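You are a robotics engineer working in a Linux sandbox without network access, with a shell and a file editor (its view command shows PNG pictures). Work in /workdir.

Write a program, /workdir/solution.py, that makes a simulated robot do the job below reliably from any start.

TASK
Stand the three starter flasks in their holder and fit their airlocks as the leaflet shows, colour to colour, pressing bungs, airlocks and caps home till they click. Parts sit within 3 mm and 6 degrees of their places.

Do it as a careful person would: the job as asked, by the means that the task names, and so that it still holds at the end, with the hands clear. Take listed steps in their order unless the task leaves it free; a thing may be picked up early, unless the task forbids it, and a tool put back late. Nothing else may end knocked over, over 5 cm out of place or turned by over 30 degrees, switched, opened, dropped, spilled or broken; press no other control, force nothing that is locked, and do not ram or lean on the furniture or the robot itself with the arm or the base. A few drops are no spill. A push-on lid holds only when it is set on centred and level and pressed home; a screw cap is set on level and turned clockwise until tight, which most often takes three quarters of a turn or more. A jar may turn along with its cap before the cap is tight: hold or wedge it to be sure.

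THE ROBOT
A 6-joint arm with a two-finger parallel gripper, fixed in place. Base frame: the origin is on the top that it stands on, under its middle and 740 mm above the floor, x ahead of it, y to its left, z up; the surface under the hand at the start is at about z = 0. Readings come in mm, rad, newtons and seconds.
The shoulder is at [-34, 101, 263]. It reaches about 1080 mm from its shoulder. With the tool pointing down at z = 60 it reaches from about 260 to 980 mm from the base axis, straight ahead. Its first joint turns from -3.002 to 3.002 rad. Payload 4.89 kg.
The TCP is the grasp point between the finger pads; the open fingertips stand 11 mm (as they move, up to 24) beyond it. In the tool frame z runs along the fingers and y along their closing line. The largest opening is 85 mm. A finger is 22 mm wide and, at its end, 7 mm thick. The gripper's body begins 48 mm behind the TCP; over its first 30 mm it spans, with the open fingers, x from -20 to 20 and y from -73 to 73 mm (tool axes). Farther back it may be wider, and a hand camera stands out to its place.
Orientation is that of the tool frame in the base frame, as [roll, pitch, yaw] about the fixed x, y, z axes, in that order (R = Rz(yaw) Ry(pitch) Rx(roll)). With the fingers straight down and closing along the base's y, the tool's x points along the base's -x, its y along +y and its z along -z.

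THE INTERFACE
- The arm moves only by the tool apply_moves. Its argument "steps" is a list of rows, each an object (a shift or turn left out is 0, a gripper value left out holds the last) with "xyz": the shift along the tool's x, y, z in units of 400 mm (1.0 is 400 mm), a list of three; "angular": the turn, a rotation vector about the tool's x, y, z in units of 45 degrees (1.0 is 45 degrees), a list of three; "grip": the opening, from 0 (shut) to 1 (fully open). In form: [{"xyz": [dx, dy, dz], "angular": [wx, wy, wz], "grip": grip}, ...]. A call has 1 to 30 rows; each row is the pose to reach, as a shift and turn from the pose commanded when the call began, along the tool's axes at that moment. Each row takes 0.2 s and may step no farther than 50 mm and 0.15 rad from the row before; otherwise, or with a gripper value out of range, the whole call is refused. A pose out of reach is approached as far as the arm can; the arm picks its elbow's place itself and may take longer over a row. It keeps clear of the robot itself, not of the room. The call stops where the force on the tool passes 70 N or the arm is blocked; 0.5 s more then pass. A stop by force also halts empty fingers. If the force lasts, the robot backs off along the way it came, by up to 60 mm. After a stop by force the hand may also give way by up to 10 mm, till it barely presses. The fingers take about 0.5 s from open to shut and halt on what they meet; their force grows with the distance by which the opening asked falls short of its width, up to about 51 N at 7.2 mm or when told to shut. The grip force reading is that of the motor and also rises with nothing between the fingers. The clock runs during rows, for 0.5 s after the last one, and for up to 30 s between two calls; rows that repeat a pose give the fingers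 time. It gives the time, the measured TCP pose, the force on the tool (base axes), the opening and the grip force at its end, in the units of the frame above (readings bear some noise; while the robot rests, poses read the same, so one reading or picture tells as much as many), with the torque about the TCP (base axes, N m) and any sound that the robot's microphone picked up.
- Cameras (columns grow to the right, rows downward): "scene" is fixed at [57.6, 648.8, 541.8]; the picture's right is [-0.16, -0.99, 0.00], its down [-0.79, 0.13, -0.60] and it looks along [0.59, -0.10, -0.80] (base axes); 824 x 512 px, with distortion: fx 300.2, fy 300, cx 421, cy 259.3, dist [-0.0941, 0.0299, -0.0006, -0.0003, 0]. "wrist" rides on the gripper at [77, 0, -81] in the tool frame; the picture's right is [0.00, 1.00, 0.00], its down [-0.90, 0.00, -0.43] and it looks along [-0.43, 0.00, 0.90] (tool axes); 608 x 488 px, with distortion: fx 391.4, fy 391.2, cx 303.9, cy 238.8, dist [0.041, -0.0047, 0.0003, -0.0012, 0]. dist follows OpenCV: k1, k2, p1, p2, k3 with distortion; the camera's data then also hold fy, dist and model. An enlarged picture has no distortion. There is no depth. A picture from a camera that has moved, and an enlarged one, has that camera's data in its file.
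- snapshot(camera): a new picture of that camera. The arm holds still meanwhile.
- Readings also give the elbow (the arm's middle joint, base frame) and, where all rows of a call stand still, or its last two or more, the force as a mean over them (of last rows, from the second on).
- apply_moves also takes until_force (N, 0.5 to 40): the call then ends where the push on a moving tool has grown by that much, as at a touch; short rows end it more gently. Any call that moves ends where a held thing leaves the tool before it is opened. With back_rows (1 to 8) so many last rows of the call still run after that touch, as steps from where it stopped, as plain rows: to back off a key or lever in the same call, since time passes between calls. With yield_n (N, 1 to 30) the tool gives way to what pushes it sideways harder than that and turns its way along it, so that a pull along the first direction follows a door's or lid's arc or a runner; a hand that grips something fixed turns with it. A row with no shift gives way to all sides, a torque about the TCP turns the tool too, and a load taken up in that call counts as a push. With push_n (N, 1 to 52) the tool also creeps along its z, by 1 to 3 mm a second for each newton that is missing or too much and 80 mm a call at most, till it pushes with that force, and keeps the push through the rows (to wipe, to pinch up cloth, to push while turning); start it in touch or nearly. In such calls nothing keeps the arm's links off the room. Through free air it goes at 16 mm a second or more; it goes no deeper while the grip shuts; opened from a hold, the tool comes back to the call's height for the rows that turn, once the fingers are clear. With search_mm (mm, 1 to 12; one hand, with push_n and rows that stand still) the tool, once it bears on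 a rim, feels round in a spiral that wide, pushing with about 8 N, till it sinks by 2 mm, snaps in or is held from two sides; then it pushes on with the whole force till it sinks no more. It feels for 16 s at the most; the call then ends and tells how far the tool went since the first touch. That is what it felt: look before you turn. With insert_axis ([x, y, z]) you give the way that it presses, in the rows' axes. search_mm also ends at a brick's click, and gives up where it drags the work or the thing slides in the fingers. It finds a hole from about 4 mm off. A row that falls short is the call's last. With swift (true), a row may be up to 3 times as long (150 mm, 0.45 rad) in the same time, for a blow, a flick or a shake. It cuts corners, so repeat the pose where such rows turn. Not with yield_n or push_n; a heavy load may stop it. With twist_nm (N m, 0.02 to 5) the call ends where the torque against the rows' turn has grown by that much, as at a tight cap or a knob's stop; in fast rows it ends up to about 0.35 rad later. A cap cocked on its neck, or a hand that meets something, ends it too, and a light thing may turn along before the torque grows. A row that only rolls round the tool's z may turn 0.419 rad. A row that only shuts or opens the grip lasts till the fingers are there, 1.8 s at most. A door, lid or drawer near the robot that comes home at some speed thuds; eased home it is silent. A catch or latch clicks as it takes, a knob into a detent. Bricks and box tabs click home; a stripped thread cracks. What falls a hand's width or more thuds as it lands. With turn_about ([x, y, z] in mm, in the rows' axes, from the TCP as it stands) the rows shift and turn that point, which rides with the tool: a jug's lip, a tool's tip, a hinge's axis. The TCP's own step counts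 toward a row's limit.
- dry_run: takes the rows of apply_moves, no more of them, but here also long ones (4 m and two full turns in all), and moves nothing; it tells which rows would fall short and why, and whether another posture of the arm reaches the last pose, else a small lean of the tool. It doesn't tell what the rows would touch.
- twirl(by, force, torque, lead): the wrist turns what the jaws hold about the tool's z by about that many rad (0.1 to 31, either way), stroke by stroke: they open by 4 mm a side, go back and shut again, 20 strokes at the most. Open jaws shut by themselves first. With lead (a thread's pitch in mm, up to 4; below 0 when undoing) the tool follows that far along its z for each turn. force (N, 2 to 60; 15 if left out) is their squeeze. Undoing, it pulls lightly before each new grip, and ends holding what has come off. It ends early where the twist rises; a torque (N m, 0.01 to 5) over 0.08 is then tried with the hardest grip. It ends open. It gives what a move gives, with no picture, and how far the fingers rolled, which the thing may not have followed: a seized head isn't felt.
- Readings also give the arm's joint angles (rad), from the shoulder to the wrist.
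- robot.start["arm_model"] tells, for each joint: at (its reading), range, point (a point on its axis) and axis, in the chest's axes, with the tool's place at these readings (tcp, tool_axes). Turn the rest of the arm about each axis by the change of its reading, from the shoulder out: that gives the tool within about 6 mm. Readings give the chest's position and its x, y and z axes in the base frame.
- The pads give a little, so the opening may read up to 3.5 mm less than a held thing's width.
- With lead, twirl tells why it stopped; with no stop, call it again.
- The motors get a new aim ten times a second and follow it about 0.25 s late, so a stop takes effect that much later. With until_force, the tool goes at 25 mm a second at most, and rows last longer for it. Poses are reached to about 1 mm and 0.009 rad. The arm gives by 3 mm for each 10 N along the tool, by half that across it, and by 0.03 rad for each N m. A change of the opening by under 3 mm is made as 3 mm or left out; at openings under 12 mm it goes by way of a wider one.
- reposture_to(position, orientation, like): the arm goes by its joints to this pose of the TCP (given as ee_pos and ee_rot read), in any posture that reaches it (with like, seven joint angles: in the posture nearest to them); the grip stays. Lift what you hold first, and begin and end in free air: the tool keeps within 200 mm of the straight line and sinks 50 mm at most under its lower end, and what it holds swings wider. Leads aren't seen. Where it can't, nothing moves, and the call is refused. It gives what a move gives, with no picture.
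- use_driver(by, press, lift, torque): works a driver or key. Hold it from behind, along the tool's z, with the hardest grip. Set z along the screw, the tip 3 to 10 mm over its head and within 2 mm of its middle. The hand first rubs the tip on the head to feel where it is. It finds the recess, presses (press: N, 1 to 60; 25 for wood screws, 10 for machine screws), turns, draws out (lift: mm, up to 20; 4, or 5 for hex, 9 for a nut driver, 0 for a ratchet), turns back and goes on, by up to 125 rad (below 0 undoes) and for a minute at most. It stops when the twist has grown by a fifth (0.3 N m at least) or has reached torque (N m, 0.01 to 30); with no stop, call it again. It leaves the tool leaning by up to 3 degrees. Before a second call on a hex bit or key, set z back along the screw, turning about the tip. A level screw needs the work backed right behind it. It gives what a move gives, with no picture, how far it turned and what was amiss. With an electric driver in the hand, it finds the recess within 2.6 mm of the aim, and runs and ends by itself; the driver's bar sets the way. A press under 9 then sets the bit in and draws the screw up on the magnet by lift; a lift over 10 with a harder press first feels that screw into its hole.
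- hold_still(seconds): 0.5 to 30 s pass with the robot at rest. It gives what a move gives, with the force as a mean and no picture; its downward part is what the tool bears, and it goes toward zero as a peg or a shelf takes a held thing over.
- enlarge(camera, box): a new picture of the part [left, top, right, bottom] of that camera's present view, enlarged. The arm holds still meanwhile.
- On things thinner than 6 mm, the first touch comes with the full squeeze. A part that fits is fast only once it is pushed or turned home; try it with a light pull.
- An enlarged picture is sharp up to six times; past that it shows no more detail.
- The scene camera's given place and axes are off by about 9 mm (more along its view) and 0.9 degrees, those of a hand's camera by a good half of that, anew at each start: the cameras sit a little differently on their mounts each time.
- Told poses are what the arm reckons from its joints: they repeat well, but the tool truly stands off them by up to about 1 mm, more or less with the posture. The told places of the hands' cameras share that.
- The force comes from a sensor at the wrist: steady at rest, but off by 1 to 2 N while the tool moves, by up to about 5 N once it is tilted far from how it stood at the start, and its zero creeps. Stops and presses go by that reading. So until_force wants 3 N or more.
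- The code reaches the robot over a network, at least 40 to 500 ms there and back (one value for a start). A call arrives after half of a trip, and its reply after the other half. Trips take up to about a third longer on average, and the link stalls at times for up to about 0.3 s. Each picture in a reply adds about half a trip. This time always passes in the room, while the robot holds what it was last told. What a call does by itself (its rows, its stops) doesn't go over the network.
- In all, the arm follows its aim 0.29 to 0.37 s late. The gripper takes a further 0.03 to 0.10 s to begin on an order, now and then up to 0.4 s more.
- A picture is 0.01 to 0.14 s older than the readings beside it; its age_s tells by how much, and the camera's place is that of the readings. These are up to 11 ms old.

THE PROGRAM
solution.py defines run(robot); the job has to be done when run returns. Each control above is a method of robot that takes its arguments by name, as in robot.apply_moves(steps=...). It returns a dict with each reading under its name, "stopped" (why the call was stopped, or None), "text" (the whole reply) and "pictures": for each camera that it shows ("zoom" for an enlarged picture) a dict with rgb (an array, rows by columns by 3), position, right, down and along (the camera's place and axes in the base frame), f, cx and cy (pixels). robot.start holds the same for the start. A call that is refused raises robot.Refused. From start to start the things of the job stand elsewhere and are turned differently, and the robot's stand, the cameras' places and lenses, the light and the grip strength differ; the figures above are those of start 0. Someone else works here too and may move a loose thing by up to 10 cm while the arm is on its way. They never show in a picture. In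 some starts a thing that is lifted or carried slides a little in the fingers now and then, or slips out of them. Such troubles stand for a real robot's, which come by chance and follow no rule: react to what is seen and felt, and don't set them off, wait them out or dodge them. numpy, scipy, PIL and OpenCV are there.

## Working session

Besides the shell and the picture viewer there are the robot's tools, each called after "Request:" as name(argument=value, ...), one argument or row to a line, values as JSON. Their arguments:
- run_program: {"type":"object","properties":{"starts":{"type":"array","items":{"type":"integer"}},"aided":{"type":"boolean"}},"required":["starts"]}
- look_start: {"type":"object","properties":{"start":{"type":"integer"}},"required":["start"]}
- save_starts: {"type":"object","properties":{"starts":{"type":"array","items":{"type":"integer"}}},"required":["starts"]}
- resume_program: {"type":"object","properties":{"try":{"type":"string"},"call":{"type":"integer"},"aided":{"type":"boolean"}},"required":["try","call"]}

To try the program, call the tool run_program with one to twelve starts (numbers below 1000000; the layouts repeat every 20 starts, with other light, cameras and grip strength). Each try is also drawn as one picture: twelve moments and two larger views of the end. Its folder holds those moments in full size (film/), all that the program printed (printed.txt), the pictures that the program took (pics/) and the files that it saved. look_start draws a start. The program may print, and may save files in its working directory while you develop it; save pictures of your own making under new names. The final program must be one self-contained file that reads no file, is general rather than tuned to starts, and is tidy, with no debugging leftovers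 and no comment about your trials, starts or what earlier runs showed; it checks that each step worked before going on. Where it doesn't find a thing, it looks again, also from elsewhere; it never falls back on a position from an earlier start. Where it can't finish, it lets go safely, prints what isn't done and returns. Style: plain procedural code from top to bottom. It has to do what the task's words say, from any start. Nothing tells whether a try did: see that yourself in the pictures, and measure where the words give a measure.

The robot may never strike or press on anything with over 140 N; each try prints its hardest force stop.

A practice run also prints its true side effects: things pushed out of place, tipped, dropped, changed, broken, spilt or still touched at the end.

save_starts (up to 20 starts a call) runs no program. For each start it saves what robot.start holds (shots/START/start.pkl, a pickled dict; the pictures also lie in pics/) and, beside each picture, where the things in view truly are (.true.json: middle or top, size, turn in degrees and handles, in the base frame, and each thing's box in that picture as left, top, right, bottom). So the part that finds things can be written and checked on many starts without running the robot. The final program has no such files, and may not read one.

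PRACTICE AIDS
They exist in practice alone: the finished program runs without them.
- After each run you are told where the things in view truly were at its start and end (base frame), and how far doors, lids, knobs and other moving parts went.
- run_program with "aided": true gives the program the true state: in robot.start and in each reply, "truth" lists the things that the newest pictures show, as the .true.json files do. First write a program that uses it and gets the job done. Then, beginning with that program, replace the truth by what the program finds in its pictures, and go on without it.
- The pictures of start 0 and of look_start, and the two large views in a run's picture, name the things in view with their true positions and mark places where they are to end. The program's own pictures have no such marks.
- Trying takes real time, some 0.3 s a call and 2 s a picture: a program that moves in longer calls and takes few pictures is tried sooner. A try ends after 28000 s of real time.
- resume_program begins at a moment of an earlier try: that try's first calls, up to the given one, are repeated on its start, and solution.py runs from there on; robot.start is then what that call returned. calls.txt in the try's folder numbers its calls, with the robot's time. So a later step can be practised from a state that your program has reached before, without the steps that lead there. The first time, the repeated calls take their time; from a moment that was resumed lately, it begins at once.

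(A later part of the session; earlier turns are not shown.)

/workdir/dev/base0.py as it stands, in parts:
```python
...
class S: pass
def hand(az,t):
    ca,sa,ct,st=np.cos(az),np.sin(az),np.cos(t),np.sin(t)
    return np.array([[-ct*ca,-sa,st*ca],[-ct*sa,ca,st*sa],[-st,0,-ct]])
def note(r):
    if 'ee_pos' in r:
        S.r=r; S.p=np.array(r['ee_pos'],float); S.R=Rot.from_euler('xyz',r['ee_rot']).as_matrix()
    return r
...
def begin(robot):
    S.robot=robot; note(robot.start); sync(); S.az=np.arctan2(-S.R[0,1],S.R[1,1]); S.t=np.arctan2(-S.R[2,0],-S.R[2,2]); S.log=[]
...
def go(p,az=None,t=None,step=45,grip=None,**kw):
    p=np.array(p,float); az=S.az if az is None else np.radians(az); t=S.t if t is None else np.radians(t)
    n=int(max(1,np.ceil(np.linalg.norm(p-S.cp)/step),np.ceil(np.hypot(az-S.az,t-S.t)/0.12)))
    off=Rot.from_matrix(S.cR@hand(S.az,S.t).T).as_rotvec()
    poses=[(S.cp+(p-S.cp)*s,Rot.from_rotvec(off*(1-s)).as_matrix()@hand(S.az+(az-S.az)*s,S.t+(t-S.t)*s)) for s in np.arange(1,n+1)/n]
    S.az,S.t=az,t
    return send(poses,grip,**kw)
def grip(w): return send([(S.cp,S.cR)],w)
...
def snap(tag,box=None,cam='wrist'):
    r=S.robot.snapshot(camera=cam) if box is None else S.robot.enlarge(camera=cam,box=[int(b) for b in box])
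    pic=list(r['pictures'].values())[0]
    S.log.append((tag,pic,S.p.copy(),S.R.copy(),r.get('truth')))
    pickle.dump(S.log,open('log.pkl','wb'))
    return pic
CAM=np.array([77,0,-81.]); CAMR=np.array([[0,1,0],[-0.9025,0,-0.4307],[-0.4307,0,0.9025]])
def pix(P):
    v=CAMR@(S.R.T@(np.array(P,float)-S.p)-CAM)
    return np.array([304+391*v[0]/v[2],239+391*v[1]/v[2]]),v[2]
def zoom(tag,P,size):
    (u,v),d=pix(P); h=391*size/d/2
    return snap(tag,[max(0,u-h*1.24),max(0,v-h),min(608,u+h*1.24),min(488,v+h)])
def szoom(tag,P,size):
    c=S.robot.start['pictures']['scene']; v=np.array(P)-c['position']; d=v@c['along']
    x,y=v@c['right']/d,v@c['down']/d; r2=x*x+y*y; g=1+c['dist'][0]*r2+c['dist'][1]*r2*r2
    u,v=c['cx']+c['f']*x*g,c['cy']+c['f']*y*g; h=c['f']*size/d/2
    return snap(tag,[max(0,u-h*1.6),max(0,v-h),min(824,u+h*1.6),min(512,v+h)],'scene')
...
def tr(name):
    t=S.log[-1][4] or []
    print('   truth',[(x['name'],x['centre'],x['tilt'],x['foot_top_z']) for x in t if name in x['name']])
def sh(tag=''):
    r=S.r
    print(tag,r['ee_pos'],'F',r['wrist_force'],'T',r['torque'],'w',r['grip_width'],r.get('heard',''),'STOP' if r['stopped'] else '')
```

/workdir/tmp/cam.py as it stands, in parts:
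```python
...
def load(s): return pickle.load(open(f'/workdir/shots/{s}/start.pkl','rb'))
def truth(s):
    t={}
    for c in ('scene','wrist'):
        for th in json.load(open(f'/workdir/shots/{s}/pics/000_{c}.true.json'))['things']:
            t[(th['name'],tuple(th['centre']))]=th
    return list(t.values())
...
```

```bash
cd /workdir; python3 - <<'E'
import pickle,numpy as np,sys
sys.path.insert(0,'tmp')
from cam import *
H=pickle.load(open('tmp/holders.pkl','rb'))
for k in range(20):
    c,y=H[k]; d=load(k)
    print(k,np.round(c),round(np.degrees(y),1),d['ee_pos'],[ (t['name'][0],int(np.hypot(*(np.array(t['centre'][:2])-c[:2])))) for t in truth(k) if 'flask' in t['name']])
E
```

```text
0 [188. 492.] 90.0 [376.4, 480.3, 341.2] [('r', 176), ('y', 292), ('b', 303)]
1 [ 757. -249.] 180.0 [435.2, 76.1, 265.5] [('r', 350), ('y', 225), ('b', 228)]
2 [ 435. -147.] -1.0 [442.3, 130.2, 293.9] [('r', 133), ('y', 243), ('b', 313)]
3 [189. 492.] 90.0 [260.9, 530.9, 254.0] [('r', 133), ('y', 170), ('b', 295)]
4 [ 721. -199.] 174.0 [339.8, -353.5, 284.6] [('r', 305), ('y', 213), ('b', 290)]
5 [143. 547.] 90.0 [-166.6, 426.9, 302.5] [('r', 211), ('y', 285), ('b', 196)]
6 [148. 540.] 90.0 [-30.0, 463.8, 268.1] [('r', 381), ('y', 240), ('b', 229)]
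7 [141. 551.] 90.0 [-138.1, 497.1, 267.5] [('r', 187), ('y', 260), ('b', 173)]
8 [240. 543.] 90.0 [90.3, 481.0, 287.6] [('r', 324), ('y', 133), ('b', 263)]
9 [ 845. -273.] 180.0 [512.2, -343.3, 290.5] [('r', 197), ('y', 247), ('b', 237)]
10 [139. 544.] 89.5 [506.9, 257.3, 253.2] [('r', 192), ('y', 252), ('b', 367)]
11 [243. 533.] 90.0 [-88.2, 377.8, 221.2] [('r', 264), ('y', 254), ('b', 192)]
12 [ 260. -348.] -90.0 [421.8, -117.9, 303.9] [('r', 249), ('y', 130), ('b', 167)]
13 [ 495. -189.] 0.0 [350.6, 163.0, 353.1] [('r', 188), ('y', 197), ('b', 251)]
14 [132. 539.] 90.5 [145.5, 420.3, 268.7] [('r', 286), ('y', 139), ('b', 302)]
15 [247. 541.] 90.0 [242.9, 424.8, 334.5] [('r', 254), ('y', 165), ('b', 372)]
16 [200. 533.] 90.0 [438.2, 472.3, 256.5] [('r', 330), ('y', 152), ('b', 201)]
17 [140. 552.] 90.0 [493.5, 325.3, 315.6] [('r', 215), ('y', 238), ('b', 370)]
18 [152. 489.] 90.0 [118.5, 505.1, 280.4] [('r', 146), ('y', 205), ('b', 317)]
19 [188. 538.] 90.8 [271.5, 491.0, 282.8] [('r', 231), ('y', 240), ('b', 358)]
```

```bash
cd /workdir; cat > dev/e3.py <<'E'
np.set_printoptions(suppress=True)
def disc(pic,P):
    rgb=pic['rgb'].astype(float); r,g,b=rgb[...,0],rgb[...,1],rgb[...,2]
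    m=((g-b>1.7*(r-g))&(g>1.55*b)).astype(np.uint8)
    n,lab,st,ce=cv2.connectedComponentsWithStats(m)
    uv,_=pix(P); k=min((i for i in range(1,n) if st[i,4]>1500),key=lambda i:np.hypot(*(ce[i]-uv)))
    v=np.array(pic['along'])+np.array(pic['right'])*(ce[k][0]-pic['cx'])/pic['f']+np.array(pic['down'])*(ce[k][1]-pic['cy'])/pic['f']
    o=np.array(pic['position']); return o+v*(6-o[2])/v[2]
def run(robot):
    begin(robot)
    H={350:([495,-189],0),421:([260,-348],-90),-166:([143,547],90)}
    c,yaw=H[int(S.p[0])]; B=np.array(c+[0.]); go(S.p*[1,1,0]+[0,0,330])
    base=np.degrees(np.arctan2(B[1],B[0])); 
    a0=base-90; es=[]
    go(B+[0,0,330],base,0)
    for az in (base-90,base+90):
        R=hand(np.radians(az),np.radians(-25.5)); go(B+[0,0,330]-R@CAM,az,-25.5); es.append(disc(snap('d'),B))
    B=(es[0]+es[1])/2*[1,1,0]; print(es,B)
    go(B+[0,0,250],base,0,grip=0)
    for a in (45,135):
        az=(a+yaw-base+90)%180-90+base
        go(B+[0,0,250],az); C=B+[0,0,23.7+8]; go(C); w=[]
        for s in (0,180):
            d=np.array([np.cos(np.radians(a+yaw+s)),np.sin(np.radians(a+yaw+s)),0])
            go(C+d*24); go(C+d*39,step=3,until_force=3); w.append(round(float((S.p-C)@d+11),1))
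        go(C); go(B+[0,0,250]); print('holder angle',a,w,sum(w))
E
cat dev/base0.py dev/e3.py > solution.py
```

```text
(no output)
```

Request:
run_program(
  starts=[13,12,5],
)

```text
start 13: the program ran to its end; ended at 30 s after 23 calls; force stops 0; side effects: pressed on wally- with the arm or base; picture: runs/020_start13/film.png
truly, at the start (base frame, mm): red taped flask middle [454.0, -373.0, 70.0], turned 126.0 degrees; white airlock bell middle [853.0, -164.0, 21.0], turned 16.0 degrees; yellow taped flask middle [347.0, -58.0, 70.0], turned 53.0 degrees; white airlock bell middle [583.0, -59.0, 21.0], turned -167.0 degrees; blue taped flask middle [249.0, -245.0, 70.0], turned -23.0 degrees; white airlock bell middle [861.0, -274.0, 21.0], turned 100.0 degrees; red bung middle [680.0, -389.0, 16.0], turned 139.0 degrees; red banded airlock middle [658.0, -45.0, 17.0], turned -41.0 degrees; red dust cap middle [663.0, -299.0, 6.0], turned -72.0 degrees; yellow bung middle [824.0, -409.0, 16.0], turned 103.0 degrees; yellow banded airlock middle [691.0, -133.0, 17.0], turned 74.0 degrees; yellow dust cap middle [779.0, -340.0, 6.0], turned 35.0 degrees; blue bung middle [728.0, -211.0, 16.0], turned -170.0 degrees; blue banded airlock middle [806.0, -90.0, 17.0], turned 172.0 degrees; blue dust cap middle [841.0, 59.0, 6.0], turned -59.0 degrees; airlock leaflet middle [487.0, 129.0, 133.0], turned -4.0 degrees
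truly, at the end (base frame, mm): red taped flask middle [454.0, -373.0, 70.0], turned 126.0 degrees; white airlock bell middle [853.0, -164.0, 21.0], turned 16.0 degrees; yellow taped flask middle [347.0, -58.0, 70.0], turned 53.0 degrees; white airlock bell middle [583.0, -59.0, 21.0], turned -167.0 degrees; blue taped flask middle [249.0, -245.0, 70.0], turned -23.0 degrees; white airlock bell middle [861.0, -274.0, 21.0], turned 100.0 degrees; red bung middle [680.0, -389.0, 16.0], turned 139.0 degrees; red banded airlock middle [658.0, -45.0, 17.0], turned -41.0 degrees; red dust cap middle [663.0, -299.0, 6.0], turned -72.0 degrees; yellow bung middle [824.0, -409.0, 16.0], turned 103.0 degrees; yellow banded airlock middle [691.0, -133.0, 17.0], turned 74.0 degrees; yellow dust cap middle [779.0, -340.0, 6.0], turned 35.0 degrees; blue bung middle [728.0, -211.0, 16.0], turned -170.0 degrees; blue banded airlock middle [806.0, -90.0, 17.0], turned 172.0 degrees; blue dust cap middle [841.0, 59.0, 6.0], turned -59.0 degrees; airlock leaflet middle [487.0, 129.0, 133.0], turned -4.0 degrees
[array([ 491.31727655, -202.0470124 ,    6.        ]), array([ 491.80933498, -201.79226128,    6.        ])] [ 491.56330576 -201.91963684    0.        ]
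holder angle 45 [151.8, -129.5] 22.30000000000001
holder angle 135 [333.1, -312.8] 20.30000000000001

start 12: the program ran to its end; ended at 42 s after 23 calls; force stops 0; side effects: none; picture: runs/020_start12/film.png
truly, at the start (base frame, mm): red taped flask middle [379.0, -129.0, 70.0], turned -18.0 degrees; white airlock bell middle [247.0, -755.0, 21.0], turned 67.0 degrees; yellow taped flask middle [390.0, -364.0, 70.0], turned -9.0 degrees; white airlock bell middle [556.0, -692.0, 21.0], turned 112.0 degrees; blue taped flask middle [109.0, -275.0, 70.0], turned 77.0 degrees; white airlock bell middle [361.0, -470.0, 21.0], turned 0.0 degrees; red bung middle [501.0, -645.0, 16.0], turned 103.0 degrees; red banded airlock middle [215.0, -704.0, 17.0], turned -89.0 degrees; red dust cap middle [374.0, -264.0, 6.0], turned -159.0 degrees; yellow bung middle [218.0, -599.0, 16.0], turned -172.0 degrees; yellow banded airlock middle [415.0, -496.0, 17.0], turned -34.0 degrees; yellow dust cap middle [298.0, -605.0, 6.0], turned -103.0 degrees; blue bung middle [94.0, -720.0, 16.0], turned 92.0 degrees; blue banded airlock middle [328.0, -710.0, 17.0], turned -108.0 degrees; blue dust cap middle [113.0, -420.0, 6.0], turned 2.0 degrees; airlock leaflet middle [592.0, -291.0, 133.0], turned -88.0 degrees
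truly, at the end (base frame, mm): red taped flask middle [379.0, -129.0, 70.0], turned -18.0 degrees; white airlock bell middle [247.0, -755.0, 21.0], turned 67.0 degrees; yellow taped flask middle [390.0, -364.0, 70.0], turned -9.0 degrees; white airlock bell middle [556.0, -692.0, 21.0], turned 112.0 degrees; blue taped flask middle [109.0, -275.0, 70.0], turned 77.0 degrees; white airlock bell middle [361.0, -470.0, 21.0], turned 0.0 degrees; red bung middle [501.0, -645.0, 16.0], turned 103.0 degrees; red banded airlock middle [215.0, -704.0, 17.0], turned -89.0 degrees; red dust cap middle [374.0, -264.0, 6.0], turned -159.0 degrees; yellow bung middle [218.0, -599.0, 16.0], turned -172.0 degrees; yellow banded airlock middle [415.0, -496.0, 17.0], turned -34.0 degrees; yellow dust cap middle [298.0, -605.0, 6.0], turned -103.0 degrees; blue bung middle [94.0, -720.0, 16.0], turned 92.0 degrees; blue banded airlock middle [328.0, -710.0, 17.0], turned -108.0 degrees; blue dust cap middle [113.0, -420.0, 6.0], turned 2.0 degrees; airlock leaflet middle [592.0, -291.0, 133.0], turned -88.0 degrees
[array([ 259.00870571, -333.97849146,    6.        ]), array([ 257.18223003, -344.19745749,    6.        ])] [ 258.09546787 -339.08797448    0.        ]
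holder angle 45 [40.4, 41.3] 81.69999999999999
holder angle 135 [41.0, 42.7] 83.7

start 5: the program ran to its end; ended at 46 s after 23 calls; force stops 0; side effects: none; picture: runs/020_start5/film.png
truly, at the start (base frame, mm): red taped flask middle [297.0, 402.0, 70.0], turned -56.0 degrees; white airlock bell middle [-8.0, 566.0, 21.0], turned -46.0 degrees; yellow taped flask middle [118.0, 262.0, 70.0], turned -157.0 degrees; white airlock bell middle [65.0, 748.0, 21.0], turned 70.0 degrees; blue taped flask middle [-8.0, 421.0, 70.0], turned 117.0 degrees; white airlock bell middle [302.0, 834.0, 21.0], turned -63.0 degrees; red bung middle [29.0, 681.0, 16.0], turned -51.0 degrees; red banded airlock middle [-194.0, 830.0, 17.0], turned 83.0 degrees; red dust cap middle [82.0, 860.0, 6.0], turned 173.0 degrees; yellow bung middle [186.0, 769.0, 16.0], turned 157.0 degrees; yellow banded airlock middle [-87.0, 781.0, 17.0], turned -169.0 degrees; yellow dust cap middle [-49.0, 683.0, 6.0], turned 126.0 degrees; blue bung middle [223.0, 917.0, 16.0], turned 133.0 degrees; blue banded airlock middle [123.0, 881.0, 17.0], turned -139.0 degrees; blue dust cap middle [276.0, 711.0, 6.0], turned 80.0 degrees; airlock leaflet middle [-195.0, 521.0, 133.0], turned 90.0 degrees
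truly, at the end (base frame, mm): red taped flask middle [297.0, 402.0, 70.0], turned -56.0 degrees; white airlock bell middle [-8.0, 566.0, 21.0], turned -46.0 degrees; yellow taped flask middle [118.0, 262.0, 70.0], turned -157.0 degrees; white airlock bell middle [65.0, 748.0, 21.0], turned 70.0 degrees; blue taped flask middle [-8.0, 421.0, 70.0], turned 117.0 degrees; white airlock bell middle [302.0, 834.0, 21.0], turned -63.0 degrees; red bung middle [29.0, 681.0, 16.0], turned -51.0 degrees; red banded airlock middle [-194.0, 830.0, 17.0], turned 83.0 degrees; red dust cap middle [82.0, 860.0, 6.0], turned 173.0 degrees; yellow bung middle [186.0, 769.0, 16.0], turned 157.0 degrees; yellow banded airlock middle [-87.0, 781.0, 17.0], turned -169.0 degrees; yellow dust cap middle [-49.0, 683.0, 6.0], turned 126.0 degrees; blue bung middle [223.0, 917.0, 16.0], turned 133.0 degrees; blue banded airlock middle [123.0, 881.0, 17.0], turned -139.0 degrees; blue dust cap middle [276.0, 711.0, 6.0], turned 80.0 degrees; airlock leaflet middle [-195.0, 521.0, 133.0], turned 90.0 degrees
[array([141.56940563, 532.59411324,   6.        ]), array([145.04558825, 548.17399033,   6.        ])] [143.30749694 540.38405178   0.        ]
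holder angle 45 [40.3, 41.3] 81.6
holder angle 135 [42.0, 41.8] 83.8
```

```bash
cd /workdir; cat > dev/e3.py <<'E'
np.set_printoptions(suppress=True)
def regrip(B):
    go(B+[0,0,200],90,0); snap('x'); tr('yellow taped')
    t=[x for x in S.log[-1][4] if 'yellow taped' in x['name']][0]
    return t
def run(robot):
    begin(robot)
    B=np.array([243.9,539.5,0])
    for h in (5,10,20,35):
        go(B+[0,0,146.2+h],90,0); grip(60); note(robot.hold_still(seconds=1)); print('release',h,S.r.get('heard')); t=regrip(B)
        note(robot.hold_still(seconds=5)); snap('x'); tr('yellow taped')
        c=np.array(t['centre'])
        go([c[0],c[1],c[2]+64]); grip(0); go(S.p+[0,0,25]); sh('lift')
        go([367,503,200]); go([367,503,128],step=5,until_force=6); grip(60); go([367,503,200]); snap('x'); t=[x for x in S.log[-1][4] if 'yellow taped' in x['name']][0]
        go([t['centre'][0],t['centre'][1],134]); grip(0); go([367,503,200]); go(B+[0,0,200])
E
cat dev/base0.py dev/e3.py > solution.py
```

```text
(no output)
```

Request:
resume_program(
  try="009_start8",
  call=9,
  aided=true,
)

```text
start 8: the program ran to its end; ended at 137 s after 76 calls; force stops 0; side effects: none; picture: runs/021_start8/film.png
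truly, at the start (base frame, mm): red taped flask middle [380.0, 250.0, 70.0], turned 128.0 degrees; white airlock bell middle [459.0, 624.0, 21.0], turned -138.0 degrees; yellow taped flask middle [367.0, 503.0, 70.0], turned -70.0 degrees; white airlock bell middle [254.0, 796.0, 21.0], turned -71.0 degrees; blue taped flask middle [162.0, 291.0, 70.0], turned 110.0 degrees; white airlock bell middle [156.0, 526.0, 21.0], turned -86.0 degrees; red bung middle [140.0, 661.0, 16.0], turned 129.0 degrees; red banded airlock middle [-9.0, 883.0, 17.0], turned 166.0 degrees; red dust cap middle [62.0, 650.0, 6.0], turned 88.0 degrees; yellow bung middle [469.0, 899.0, 16.0], turned 46.0 degrees; yellow banded airlock middle [161.0, 779.0, 17.0], turned 161.0 degrees; yellow dust cap middle [413.0, 823.0, 6.0], turned -69.0 degrees; blue bung middle [83.0, 494.0, 16.0], turned -35.0 degrees; blue banded airlock middle [422.0, 728.0, 17.0], turned -93.0 degrees; blue dust cap middle [376.0, 642.0, 6.0], turned 82.0 degrees; airlock leaflet middle [-80.0, 572.0, 133.0], turned 89.0 degrees
truly, at the end (base frame, mm): red taped flask middle [380.0, 250.0, 70.0], turned 128.0 degrees; white airlock bell middle [459.0, 624.0, 21.0], turned -138.0 degrees; yellow taped flask middle [226.0, 586.0, 49.0], turned 23.0 degrees; white airlock bell middle [254.0, 796.0, 21.0], turned -71.0 degrees; blue taped flask middle [162.0, 291.0, 70.0], turned 110.0 degrees; white airlock bell middle [156.0, 526.0, 21.0], turned -86.0 degrees; red bung middle [140.0, 661.0, 16.0], turned 129.0 degrees; red banded airlock middle [-9.0, 883.0, 17.0], turned 166.0 degrees; red dust cap middle [62.0, 650.0, 6.0], turned 88.0 degrees; yellow bung middle [469.0, 899.0, 16.0], turned 46.0 degrees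; yellow banded airlock middle [161.0, 779.0, 17.0], turned 161.0 degrees; yellow dust cap middle [413.0, 823.0, 6.0], turned -69.0 degrees; blue bung middle [83.0, 494.0, 16.0], turned -35.0 degrees; blue banded airlock middle [422.0, 728.0, 17.0], turned -93.0 degrees; blue dust cap middle [376.0, 642.0, 6.0], turned 82.0 degrees; airlock leaflet middle [-80.0, 572.0, 133.0], turned 89.0 degrees
release 5 None
   truth [('yellow taped flask', [248.0, 537.0, 79.0], 6, [3.0, 155.0])]
   truth [('yellow taped flask', [248.0, 537.0, 79.0], 6, [3.0, 155.0])]
lift [246.5, 536.2, 169.7] F [0.1, 0.3, -3.1] T [-0.05, 0.01, -0.01] w 34.8  
release 10 None
   truth [('yellow taped flask', [372.0, 418.0, 70.0], 0, [0.0, 140.0])]
   truth [('yellow taped flask', [372.0, 418.0, 70.0], 0, [0.0, 140.0])]
lift [372.4, 417.0, 157.9] F [0.2, 0.1, -2.6] T [-0.01, 0.03, -0.02] w 35.1  
release 20 None
   truth [('yellow taped flask', [244.0, 545.0, 79.0], 6, [4.0, 154.0])]
   truth [('yellow taped flask', [244.0, 545.0, 79.0], 6, [4.0, 154.0])]
lift [243.6, 544.2, 168.8] F [0.2, -0.2, -2.6] T [0.03, 0.04, -0.02] w 34.8  
release 35 None
   truth [('yellow taped flask', [226.0, 586.0, 49.0], 90, [-9.0, 106.0])]
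   truth [('yellow taped flask', [226.0, 586.0, 49.0], 90, [-9.0, 106.0])]
lift [224.0, 585.5, 137.8] F [0.4, -0.2, 0.2] T [0.03, 0.08, -0.01] w 0.0
```

```bash
cd /workdir; cat > dev/e3.py <<'E'
np.set_printoptions(suppress=True)
def run(robot):
    begin(robot)
    go([367,503,250],90,0); go([520,420,330],60,0); go([520,420,300],60,40); go([520,420,300],60,80)
    for z in (260,200):
        go([430,300,z+100],60,80)
    szoom('flask',[380,250,60],170)
    szoom('flask',[162,291,60],170)
E
cat tmp/prof.py | head -40; python3 - <<'E'
import pickle,cv2,numpy as np
L=pickle.load(open('/workdir/runs/007_start8/log.pkl','rb'))
ims=[l[1]['rgb'][:,:,::-1] for l in L[-2:]]
for l in L[-2:]: print(l[1]['position'],l[1]['along'],l[1]['f'])
h=min(i.shape[0] for i in ims)
cv2.imwrite('/workdir/tmp/a.png',cv2.resize(np.hstack([i[:h] for i in ims]),None,fx=1.5,fy=1.5))
E
```

```text
import sys; sys.path.insert(0,'tmp')
from cam import *
from scipy.spatial.transform import Rotation as Rot
np.set_printoptions(precision=2,suppress=True,linewidth=200)
L=pickle.load(open('runs/007_start8/log.pkl','rb')); cal=np.load('tmp/cal8.npy')
def fix(pic,c=cal):
    A=np.array([pic['right'],pic['down'],pic['along']]); u,_,vt=np.linalg.svd(A); A=u@vt
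    q=dict(pic); q['position']=pic['position']+c[:3]@A
    q['right'],q['down'],q['along']=Rot.from_rotvec(c[3:6]).as_matrix().T@A
    return q
def tri(lst):
    A=np.zeros((3,3));b=np.zeros(3)
    for j,uv in lst:
        p=fix(L[j][1]); d=rays(p,[uv])[0]; d/=np.linalg.norm(d); M=np.eye(3)-np.outer(d,d); A+=M;b+=M@p['position']
    return np.linalg.solve(A,b)
def draw(j,o,a,rings,sc=1.5):
    p=fix(L[j][1]); im=cv2.resize(p['rgb'][:,:,::-1],None,fx=sc,fy=sc,interpolation=cv2.INTER_CUBIC)
    a=np.array(a,float);a/=np.linalg.norm(a); e=np.cross(a,[.3,.5,.1]);e/=np.linalg.norm(e); f=np.cross(a,e); t=np.linspace(0,2*np.pi,70)[:,None]
    for r,h in rings:
        for u in project(p,o+a*h+r*(np.cos(t)*e+np.sin(t)*f)): cv2.circle(im,tuple((((u+.5)*sc-.5)*16).round().astype(int)),16,(0,255,0),-1,cv2.LINE_AA,4)
    out=np.zeros((732,912,3),np.uint8); out[:im.shape[0],:im.shape[1]]=im
    return out
if __name__=='__main__':
    bung=tri([(7,(941-608,237)),(8,(1547-1216,333))]); print(bung)
    cap=tri([(9,(335.5,728-488)),(10,(943.5-608,765-488))]); print(cap)
    bell=tri([(11,(1560-1216,755-488)),(12,(325,1342-976))]); print(bell)
    tip=tri([(13,(985-608,1037-976)),(14,(1696-1216,1157-976))]); top=tri([(13,(872-608,1393-976)),(14,(1385-1216,1272-976))]); print(tip,top,np.linalg.norm(tip-top))
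    a=top-tip
    ims=[draw(8,bung-[0,0,32],[0,0,1],[(19.5,31),(18.5,32),(19.5,20),(7,32),(5,30),(12,0),(14.5,10),(14.5,20)]),
    draw(12,bell-[0,0,42],[0,0,1],[(10.75,0),(10.75,40),(8.75,42)]),
    draw(13,tip,a,[(3.5,0),(4.75,10),(4.75,30),(11,30),(17,36),(17,37),(17,50),(17,94),(4.5,70)]),
    draw(14,tip,a,[(3.5,0),(4.75,10),(4.75,30),(11,30),(17,36),(17,37),(17,50),(17,94),(4.5,70)])]
    cv2.imwrite('tmp/a.png',np.vstack([np.hstack(ims[:2]),np.hstack(ims[2:])]))
    fl=[(42.5,5),(40,0),(18.5,140),(17.5,105),(30,62),(25,80)]
    cv2.imwrite('tmp/b.png',np.hstack([draw(15,np.array([380,250,0]),[0,0,1],fl),draw(16,np.array([367,503,0]),[0,0,1],fl)]))
[457.6 229.3 316. ] [-0.0334  0.1351 -0.9903] 719.9
[397.3 229.8 233.7] [ 0.0581  0.8398 -0.5398] 892.6
```

View /workdir/tmp/a.png

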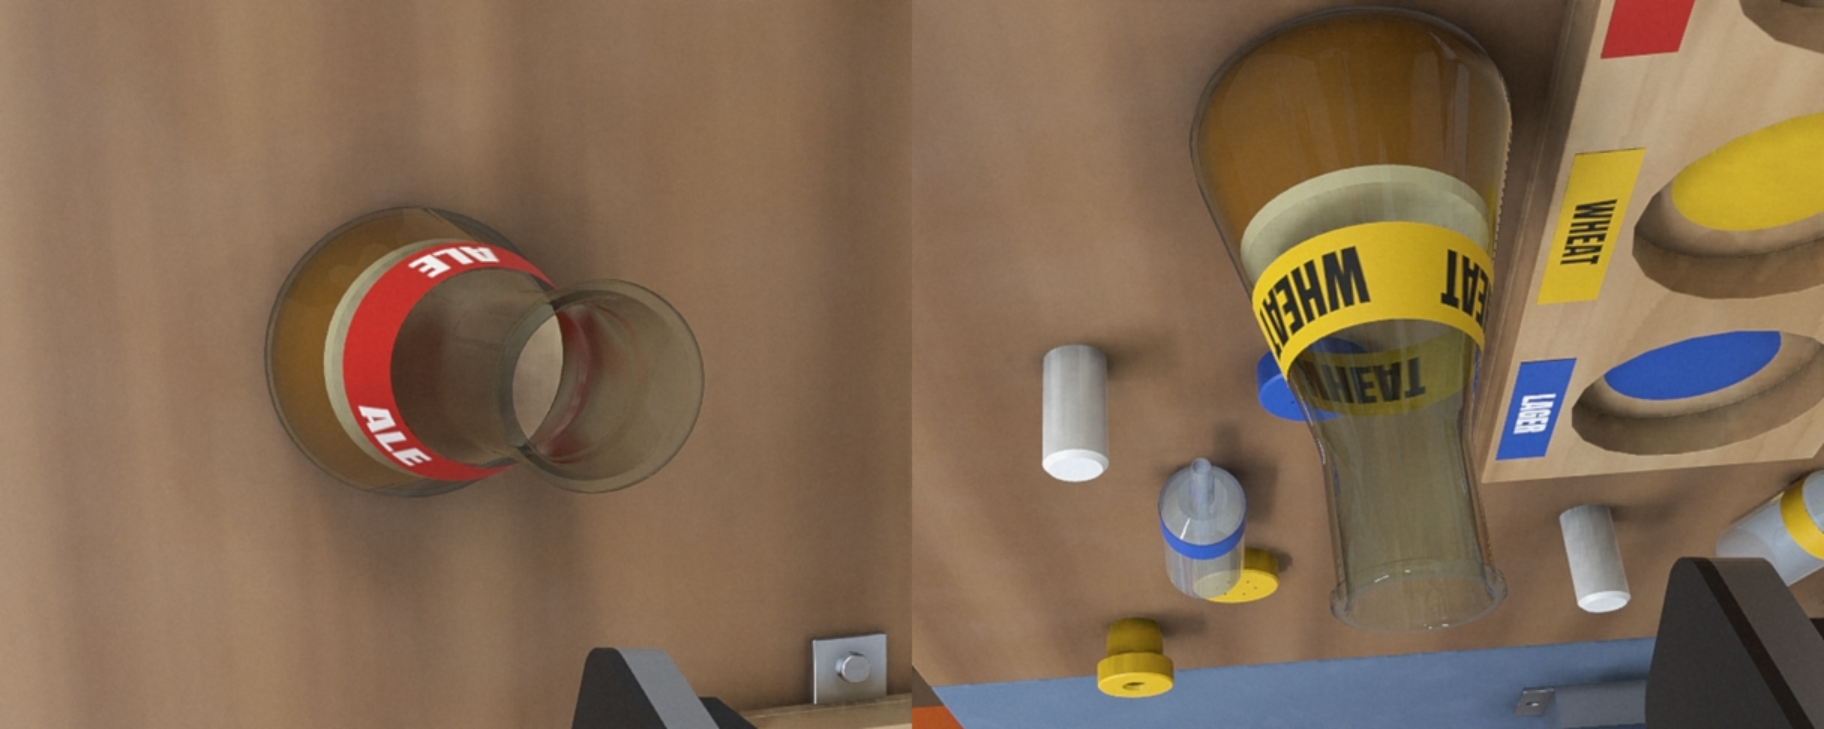

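```bash
cd /workdir; cat > dev/e3.py <<'E'
np.set_printoptions(suppress=True)
def move(a,b,z,w):
    go([a[0],a[1],250],60,0,grip=w); go([a[0],a[1],z]); grip(0); go([a[0],a[1],250]); go([b[0],b[1],250]); go([b[0],b[1],z+8]); go([b[0],b[1],z-5],step=4,until_force=3); grip(w); go([b[0],b[1],250])
def run(robot):
    begin(robot)
    move((459,624),(470,250),50,40); move((376,642),(530,250),24.5,58); move((469,899),(600,250),40,58)
    go([450,100,300],90,0,grip=85); go([450,100,300],90,64.5)
    R=hand(np.pi/2,np.radians(64.5))
    for x,zs,size,d in ((380,(20,70,120),90,210),(470,(21,),60,170),(530,(10,),60,170),(600,(16,),60,170)):
        for z in zs:
            go(np.array([x,250-d,max(z,42)])-R@CAM); zoom('side',[x,250,z],size)
    snap('x'); print([(x['name'],x['centre']) for x in S.log[-1][4]])
    go([500,100,330]); go([450,400,330],90,0)
    R=hand(np.radians(90),np.radians(-25.5)); go(np.array([422,728,330])-R@CAM,90,-25.5); go(np.array([422,728,230])-R@CAM); zoom('air',[422,728,17],100)
E
cat dev/base0.py dev/e3.py > solution.py
```

```text
(no output)
```

Request:
resume_program(
  try="009_start8",
  call=1,
  aided=true,
)

```text
start 8: the program ran to its end; ended at 87 s after 47 calls; force stops 0; side effects: none; picture: runs/022_start8/film.png
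truly, at the start (base frame, mm): red taped flask middle [380.0, 250.0, 70.0], turned 128.0 degrees; white airlock bell middle [459.0, 624.0, 21.0], turned -138.0 degrees; yellow taped flask middle [367.0, 503.0, 70.0], turned -70.0 degrees; white airlock bell middle [254.0, 796.0, 21.0], turned -71.0 degrees; blue taped flask middle [162.0, 291.0, 70.0], turned 110.0 degrees; white airlock bell middle [156.0, 526.0, 21.0], turned -86.0 degrees; red bung middle [140.0, 661.0, 16.0], turned 129.0 degrees; red banded airlock middle [-9.0, 883.0, 17.0], turned 166.0 degrees; red dust cap middle [62.0, 650.0, 6.0], turned 88.0 degrees; yellow bung middle [469.0, 899.0, 16.0], turned 46.0 degrees; yellow banded airlock middle [161.0, 779.0, 17.0], turned 161.0 degrees; yellow dust cap middle [413.0, 823.0, 6.0], turned -69.0 degrees; blue bung middle [83.0, 494.0, 16.0], turned -35.0 degrees; blue banded airlock middle [422.0, 728.0, 17.0], turned -93.0 degrees; blue dust cap middle [376.0, 642.0, 6.0], turned 82.0 degrees; airlock leaflet middle [-80.0, 572.0, 133.0], turned 89.0 degrees
truly, at the end (base frame, mm): white airlock bell middle [470.0, 250.0, 21.0], turned -138.0 degrees; yellow taped flask middle [367.0, 503.0, 70.0], turned -70.0 degrees; white airlock bell middle [254.0, 796.0, 21.0], turned -71.0 degrees; red bung middle [140.0, 661.0, 16.0], turned 129.0 degrees; red banded airlock middle [-9.0, 883.0, 17.0], turned 166.0 degrees; red dust cap middle [62.0, 650.0, 6.0], turned 88.0 degrees; yellow bung middle [469.0, 899.0, 16.0], turned 46.0 degrees; yellow banded airlock middle [161.0, 779.0, 17.0], turned 161.0 degrees; yellow dust cap middle [413.0, 823.0, 6.0], turned -69.0 degrees; blue bung middle [83.0, 494.0, 16.0], turned -35.0 degrees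; blue banded airlock middle [422.0, 728.0, 17.0], turned -93.0 degrees; blue dust cap middle [530.0, 250.0, 6.0], turned 82.0 degrees; airlock stand middle [78.0, 845.0, 18.0], turned 90.0 degrees
[('red taped flask', [375.0, 345.0, 70.0]), ('white airlock bell', [470.0, 250.0, 21.0]), ('yellow taped flask', [367.0, 503.0, 70.0]), ('white airlock bell', [254.0, 796.0, 21.0]), ('blue taped flask', [162.0, 291.0, 70.0]), ('white airlock bell', [156.0, 526.0, 21.0]), ('red bung', [140.0, 661.0, 16.0]), ('red banded airlock', [-9.0, 883.0, 17.0]), ('red dust cap', [62.0, 650.0, 6.0]), ('yellow bung', [469.0, 899.0, 16.0]), ('yellow banded airlock', [161.0, 779.0, 17.0]), ('yellow dust cap', [413.0, 823.0, 6.0]), ('blue bung', [83.0, 494.0, 16.0]), ('blue banded airlock', [422.0, 728.0, 17.0]), ('blue dust cap', [530.0, 250.0, 6.0]), ('wing nut', [498.0, -100.0, 37.0])]
```

```bash
cd /workdir; python3 - <<'E'
import pickle,cv2,numpy as np
L=pickle.load(open('/workdir/runs/022_start8/log.pkl','rb'))
ims=[cv2.resize(l[1]['rgb'][::-1,::-1,::-1],(608,488)) for l in L]
for l in L: print(l[0],l[1]['rgb'].shape,l[1]['position'],l[1]['along'],l[1]['f'])
cv2.imwrite('/workdir/tmp/a.png',np.vstack([np.hstack(ims[:3]),np.hstack([ims[3],ims[4],ims[7]])]))
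E
```

```text
side (486, 608, 3) [382.8  27.5  63.7] [-0.0025  1.      0.0055] 1204.0
side (486, 608, 3) [379.7  39.6  69.1] [ 0.0049  1.     -0.0032] 1141.5
side (486, 608, 3) [380.1  39.4 118.8] [ 0.e+00  1.e+00 -2.e-04] 1141.5
side (486, 608, 3) [421.   50.8  99.7] [-0.0088  1.     -0.0027] 1631.5
side (486, 608, 3) [454.5  50.3  99.7] [-0.0108  0.9999 -0.0066] 1635.0
side (486, 608, 3) [600.8  80.2  40.4] [-0.0011  1.      0.0014] 1374.2
x (488, 608, 3) [600.7  80.2  40.3] [1.0e-04 1.0e+00 1.4e-03] 391.4
air (486, 608, 3) [423.5 684.2 319.5] [ 0.0046  0.0545 -0.9985] 1490.0
```

View /workdir/tmp/a.png

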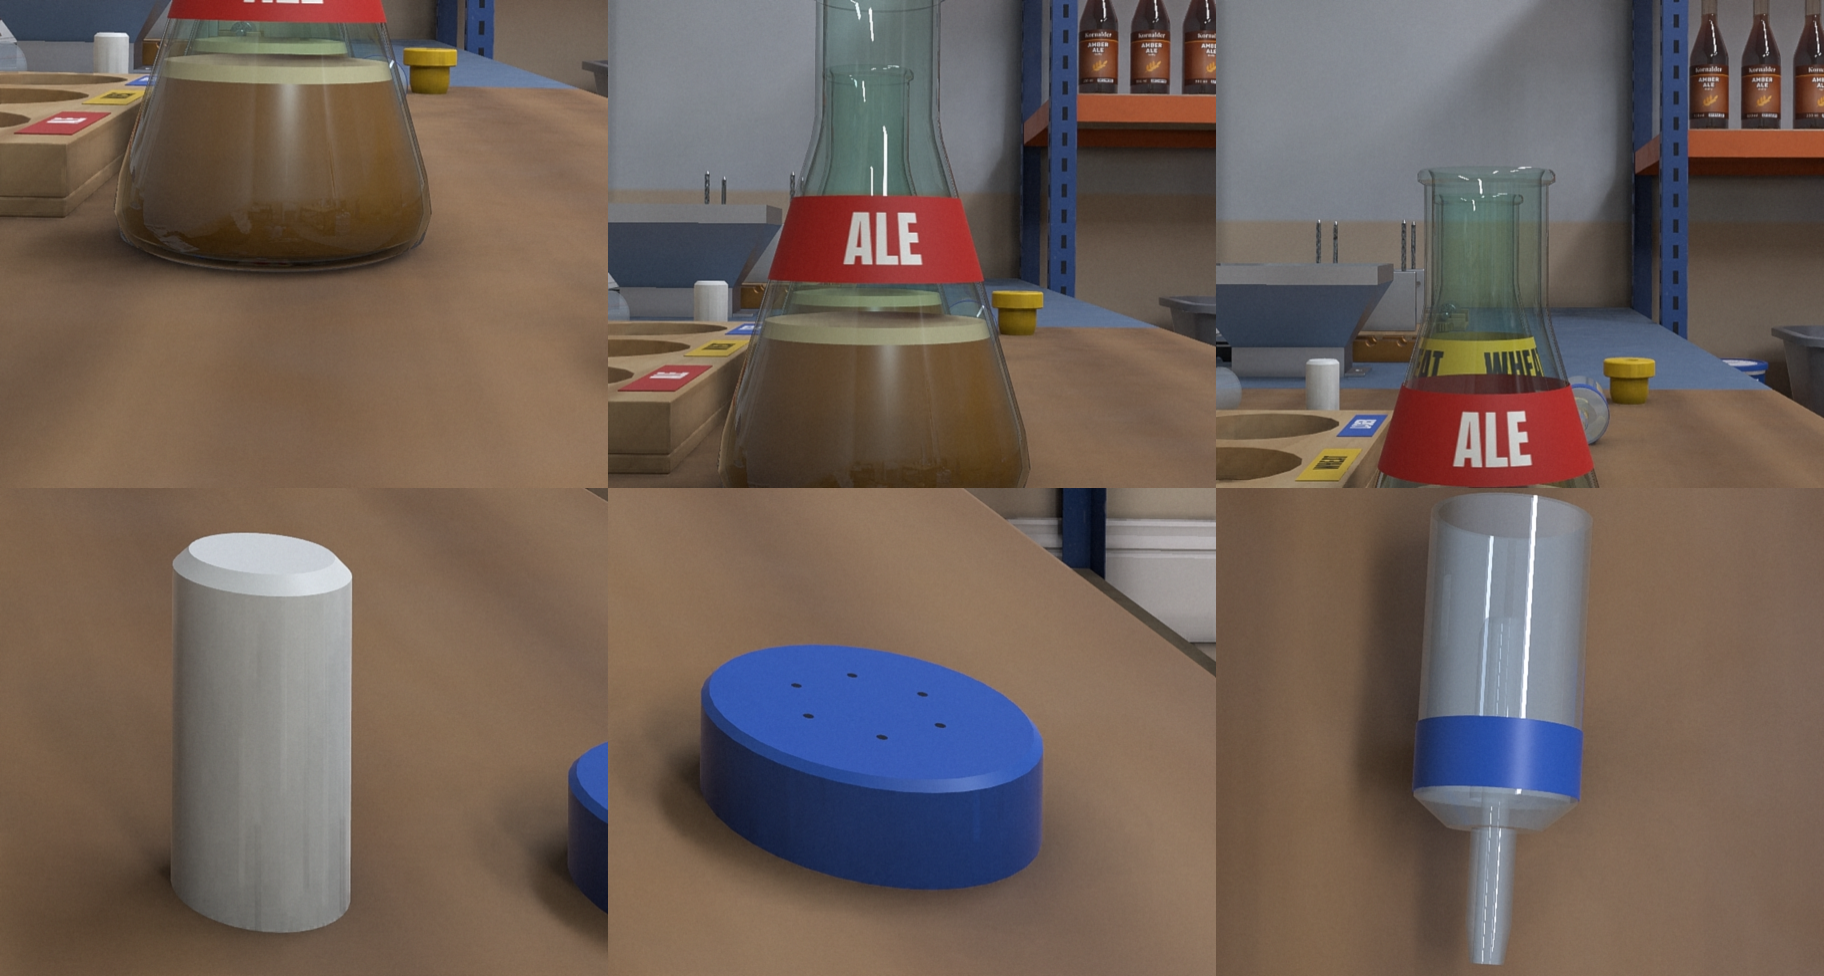

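```bash
cd /workdir; cat > dev/e3.py <<'E'
np.set_printoptions(suppress=True)
def run(robot):
    begin(robot)
    go([330,540,170],90,0)
    for x in (300,338,342,345,347,349,351,352,353,354,355,356,357):
        go([x,540,162]); go([x,540,136],step=5,until_force=3.5); print(x,np.round(S.p,1),S.r['wrist_force'],S.r['torque']); go([x,540,162])
    snap('x'); tr('yellow taped')
    go([367,503,162]); go([367,503,128],step=5,until_force=4); print(S.p); grip(60); go([367,503,260]); go([312,440,260],180,0,grip=0); go([345,420,260]); go([345,420,38]); go([315,420,38],step=3,until_force=3); print('edge',S.p[0]-11,S.p)
E
cat dev/base0.py dev/e3.py > solution.py
```

```text
(no output)
```

Request:
resume_program(
  try="009_start8",
  call=9,
  aided=true,
)

```text
start 8: the program ran to its end; ended at 82 s after 49 calls; force stops 0; side effects: none; picture: runs/023_start8/film.png
truly, at the start (base frame, mm): red taped flask middle [380.0, 250.0, 70.0], turned 128.0 degrees; white airlock bell middle [459.0, 624.0, 21.0], turned -138.0 degrees; yellow taped flask middle [367.0, 503.0, 70.0], turned -70.0 degrees; white airlock bell middle [254.0, 796.0, 21.0], turned -71.0 degrees; blue taped flask middle [162.0, 291.0, 70.0], turned 110.0 degrees; white airlock bell middle [156.0, 526.0, 21.0], turned -86.0 degrees; red bung middle [140.0, 661.0, 16.0], turned 129.0 degrees; red banded airlock middle [-9.0, 883.0, 17.0], turned 166.0 degrees; red dust cap middle [62.0, 650.0, 6.0], turned 88.0 degrees; yellow bung middle [469.0, 899.0, 16.0], turned 46.0 degrees; yellow banded airlock middle [161.0, 779.0, 17.0], turned 161.0 degrees; yellow dust cap middle [413.0, 823.0, 6.0], turned -69.0 degrees; blue bung middle [83.0, 494.0, 16.0], turned -35.0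 degrees; blue banded airlock middle [422.0, 728.0, 17.0], turned -93.0 degrees; blue dust cap middle [376.0, 642.0, 6.0], turned 82.0 degrees; airlock leaflet middle [-80.0, 572.0, 133.0], turned 89.0 degrees
truly, at the end (base frame, mm): red taped flask middle [380.0, 250.0, 70.0], turned 128.0 degrees; white airlock bell middle [459.0, 624.0, 21.0], turned -138.0 degrees; yellow taped flask middle [367.0, 504.0, 70.0], turned -71.0 degrees; white airlock bell middle [254.0, 796.0, 21.0], turned -71.0 degrees; white airlock bell middle [156.0, 526.0, 21.0], turned -86.0 degrees; red bung middle [140.0, 661.0, 16.0], turned 129.0 degrees; red banded airlock middle [-9.0, 883.0, 17.0], turned 166.0 degrees; red dust cap middle [62.0, 650.0, 6.0], turned 88.0 degrees; yellow bung middle [469.0, 899.0, 16.0], turned 46.0 degrees; yellow banded airlock middle [161.0, 779.0, 17.0], turned 161.0 degrees; yellow dust cap middle [413.0, 823.0, 6.0], turned -69.0 degrees; blue bung middle [83.0, 494.0, 16.0], turned -35.0 degrees; blue banded airlock middle [422.0, 728.0, 17.0], turned -93.0 degrees; blue dust cap middle [376.0, 642.0, 6.0], turned 82.0 degrees; airlock leaflet middle [-80.0, 572.0, 133.0], turned 89.0 degrees
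300 [298.8 539.8 156.2] [0.4, -0.4, -0.9] [0.07, 0.05, 0.01]
338 [338.6 540.4 156.1] [0.2, 0.0, -1.4] [0.0, 0.02, 0.01]
342 [341.7 540.4 155.9] [0.4, -0.1, -2.3] [0.05, 0.06, -0.01]
345 [344.9 539.7 156. ] [0.6, -0.7, -1.7] [0.12, 0.11, 0.0]
347 [346.7 539.9 155.9] [0.4, -0.2, -2.3] [0.05, 0.05, 0.0]
349 [348.8 539.7 152.8] [1.6, -0.4, -2.3] [0.07, -0.01, -0.01]
351 [352.1 540.4 150.9] [1.6, 0.3, -2.1] [-0.05, -0.03, -0.01]
352 [351.5 539.9 151.1] [2.4, -0.4, -1.9] [0.05, 0.0, -0.01]
353 [353.1 539.6 149.3] [1.3, -0.3, -1.8] [0.05, -0.06, -0.02]
354 [354.6 540.6 146.1] [3.2, 0.2, -3.4] [-0.03, -0.17, -0.02]
355 [354.7 539.4 147.7] [0.9, -0.4, -2.4] [0.05, 0.07, -0.01]
356 [355.3 540.4 135.9] [0.8, -0.4, -2.0] [0.03, 0.1, 0.0]
357 [356.3 540.1 135.6] [0.6, -0.2, -2.0] [0.03, 0.11, 0.0]
   truth [('yellow taped flask', [356.0, 541.0, 98.0], 0, [27.0, 168.0])]
[366.9 503.7 134. ]
edge 312.9 [323.9 419.6  37.9]
```

```bash
cd /workdir; cat > dev/e3.py <<'E'
np.set_printoptions(suppress=True)
def run(robot):
    begin(robot)
    B=np.array([243.6,539.6,0])
    for az in (43,133,90):
        go(B+[0,0,165],az,0); d=np.array([-np.sin(np.radians(az)),np.cos(np.radians(az)),0])
        for z in (20.5,18,16,14,13):
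            w=[]
            for s in (1,-1):
                go(B+[0,0,134+z]); go(B+d*s*12+[0,0,134+z],step=2,until_force=3); w.append(round(float((S.p-B)@d),1))
            print(az,z,round(S.p[2]-134,1),w,'play',round(w[0]-w[1],1))
        go(B+[0,0,150])
    snap('x'); tr('yellow taped')
E
cat dev/base0.py dev/e3.py > solution.py
```

```text
(no output)
```

Request:
resume_program(
  try="009_start8",
  call=9,
  aided=true,
)

```text
start 8: the program ran to its end; ended at 115 s after 67 calls; force stops 0; side effects: st flask yellow is still touched; picture: runs/024_start8/film.png
truly, at the start (base frame, mm): red taped flask middle [380.0, 250.0, 70.0], turned 128.0 degrees; white airlock bell middle [459.0, 624.0, 21.0], turned -138.0 degrees; yellow taped flask middle [367.0, 503.0, 70.0], turned -70.0 degrees; white airlock bell middle [254.0, 796.0, 21.0], turned -71.0 degrees; blue taped flask middle [162.0, 291.0, 70.0], turned 110.0 degrees; white airlock bell middle [156.0, 526.0, 21.0], turned -86.0 degrees; red bung middle [140.0, 661.0, 16.0], turned 129.0 degrees; red banded airlock middle [-9.0, 883.0, 17.0], turned 166.0 degrees; red dust cap middle [62.0, 650.0, 6.0], turned 88.0 degrees; yellow bung middle [469.0, 899.0, 16.0], turned 46.0 degrees; yellow banded airlock middle [161.0, 779.0, 17.0], turned 161.0 degrees; yellow dust cap middle [413.0, 823.0, 6.0], turned -69.0 degrees; blue bung middle [83.0, 494.0, 16.0], turned -35.0 degrees; blue banded airlock middle [422.0, 728.0, 17.0], turned -93.0 degrees; blue dust cap middle [376.0, 642.0, 6.0], turned 82.0 degrees; airlock leaflet middle [-80.0, 572.0, 133.0], turned 89.0 degrees
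truly, at the end (base frame, mm): red taped flask middle [380.0, 250.0, 70.0], turned 128.0 degrees; white airlock bell middle [459.0, 624.0, 21.0], turned -138.0 degrees; yellow taped flask middle [243.0, 539.0, 85.0], turned -72.0 degrees; white airlock bell middle [254.0, 796.0, 21.0], turned -71.0 degrees; blue taped flask middle [162.0, 291.0, 70.0], turned 110.0 degrees; white airlock bell middle [156.0, 526.0, 21.0], turned -86.0 degrees; red bung middle [140.0, 661.0, 16.0], turned 129.0 degrees; red banded airlock middle [-9.0, 883.0, 17.0], turned 166.0 degrees; red dust cap middle [62.0, 650.0, 6.0], turned 88.0 degrees; yellow bung middle [469.0, 899.0, 16.0], turned 46.0 degrees; yellow banded airlock middle [161.0, 779.0, 17.0], turned 161.0 degrees; yellow dust cap middle [413.0, 823.0, 6.0], turned -69.0 degrees; blue bung middle [83.0, 494.0, 16.0], turned -35.0 degrees; blue banded airlock middle [422.0, 728.0, 17.0], turned -93.0 degrees; blue dust cap middle [376.0, 642.0, 6.0], turned 82.0 degrees; airlock leaflet middle [-80.0, 572.0, 133.0], turned 89.0 degrees
43 20.5 20.4 [7.6, -8.7] play 16.3
43 18 18.6 [4.2, -6.8] play 11.0
43 16 16.1 [3.2, -5.0] play 8.2
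43 14 13.8 [1.8, -2.8] play 4.6
43 13 12.3 [0.7, -1.1] play 1.8
133 20.5 19.8 [7.7, -9.2] play 16.9
133 18 17.6 [6.3, -6.6] play 12.9
133 16 15.6 [5.0, -5.8] play 10.8
133 14 13.6 [2.9, -3.3] play 6.2
133 13 12.3 [1.7, -3.1] play 4.8
90 20.5 20.1 [10.4, -9.4] play 19.8
90 18 17.8 [6.5, -7.0] play 13.5
90 16 14.7 [5.4, -5.3] play 10.7
90 14 13.6 [2.9, -3.0] play 5.9
90 13 12.9 [1.7, -1.4] play 3.1
   truth [('yellow taped flask', [243.0, 539.0, 85.0], 0, [15.0, 156.0])]
```

```bash
cd /workdir; cat > dev/e3.py <<'E'
np.set_printoptions(suppress=True)
def where():
    snap('x'); tr('yellow taped')
    return [x for x in S.log[-1][4] if 'yellow taped' in x['name']][0]
def run(robot):
    begin(robot)
    B=np.array([243.9,539.5,0])
    go(B+[0,0,153],90,0); go(B+[0,0,128],step=5,until_force=6); sh('touch'); grip(60); go(B+[0,0,200],135,0); where()
    grip(27)
    for d in (28,36,44):
        go(B+[0,0,182]); go(B+[0,0,165],step=5,until_force=4); sh('top'); z=S.p[2]
        go(B+[0,0,z-d],step=45); sh('press %d'%d)
        if d==28:
            note(robot.hold_still(seconds=20)); sh('held')
        go(B+[0,0,200]); where()
E
cat dev/base0.py dev/e3.py > solution.py
```

```text
(no output)
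```

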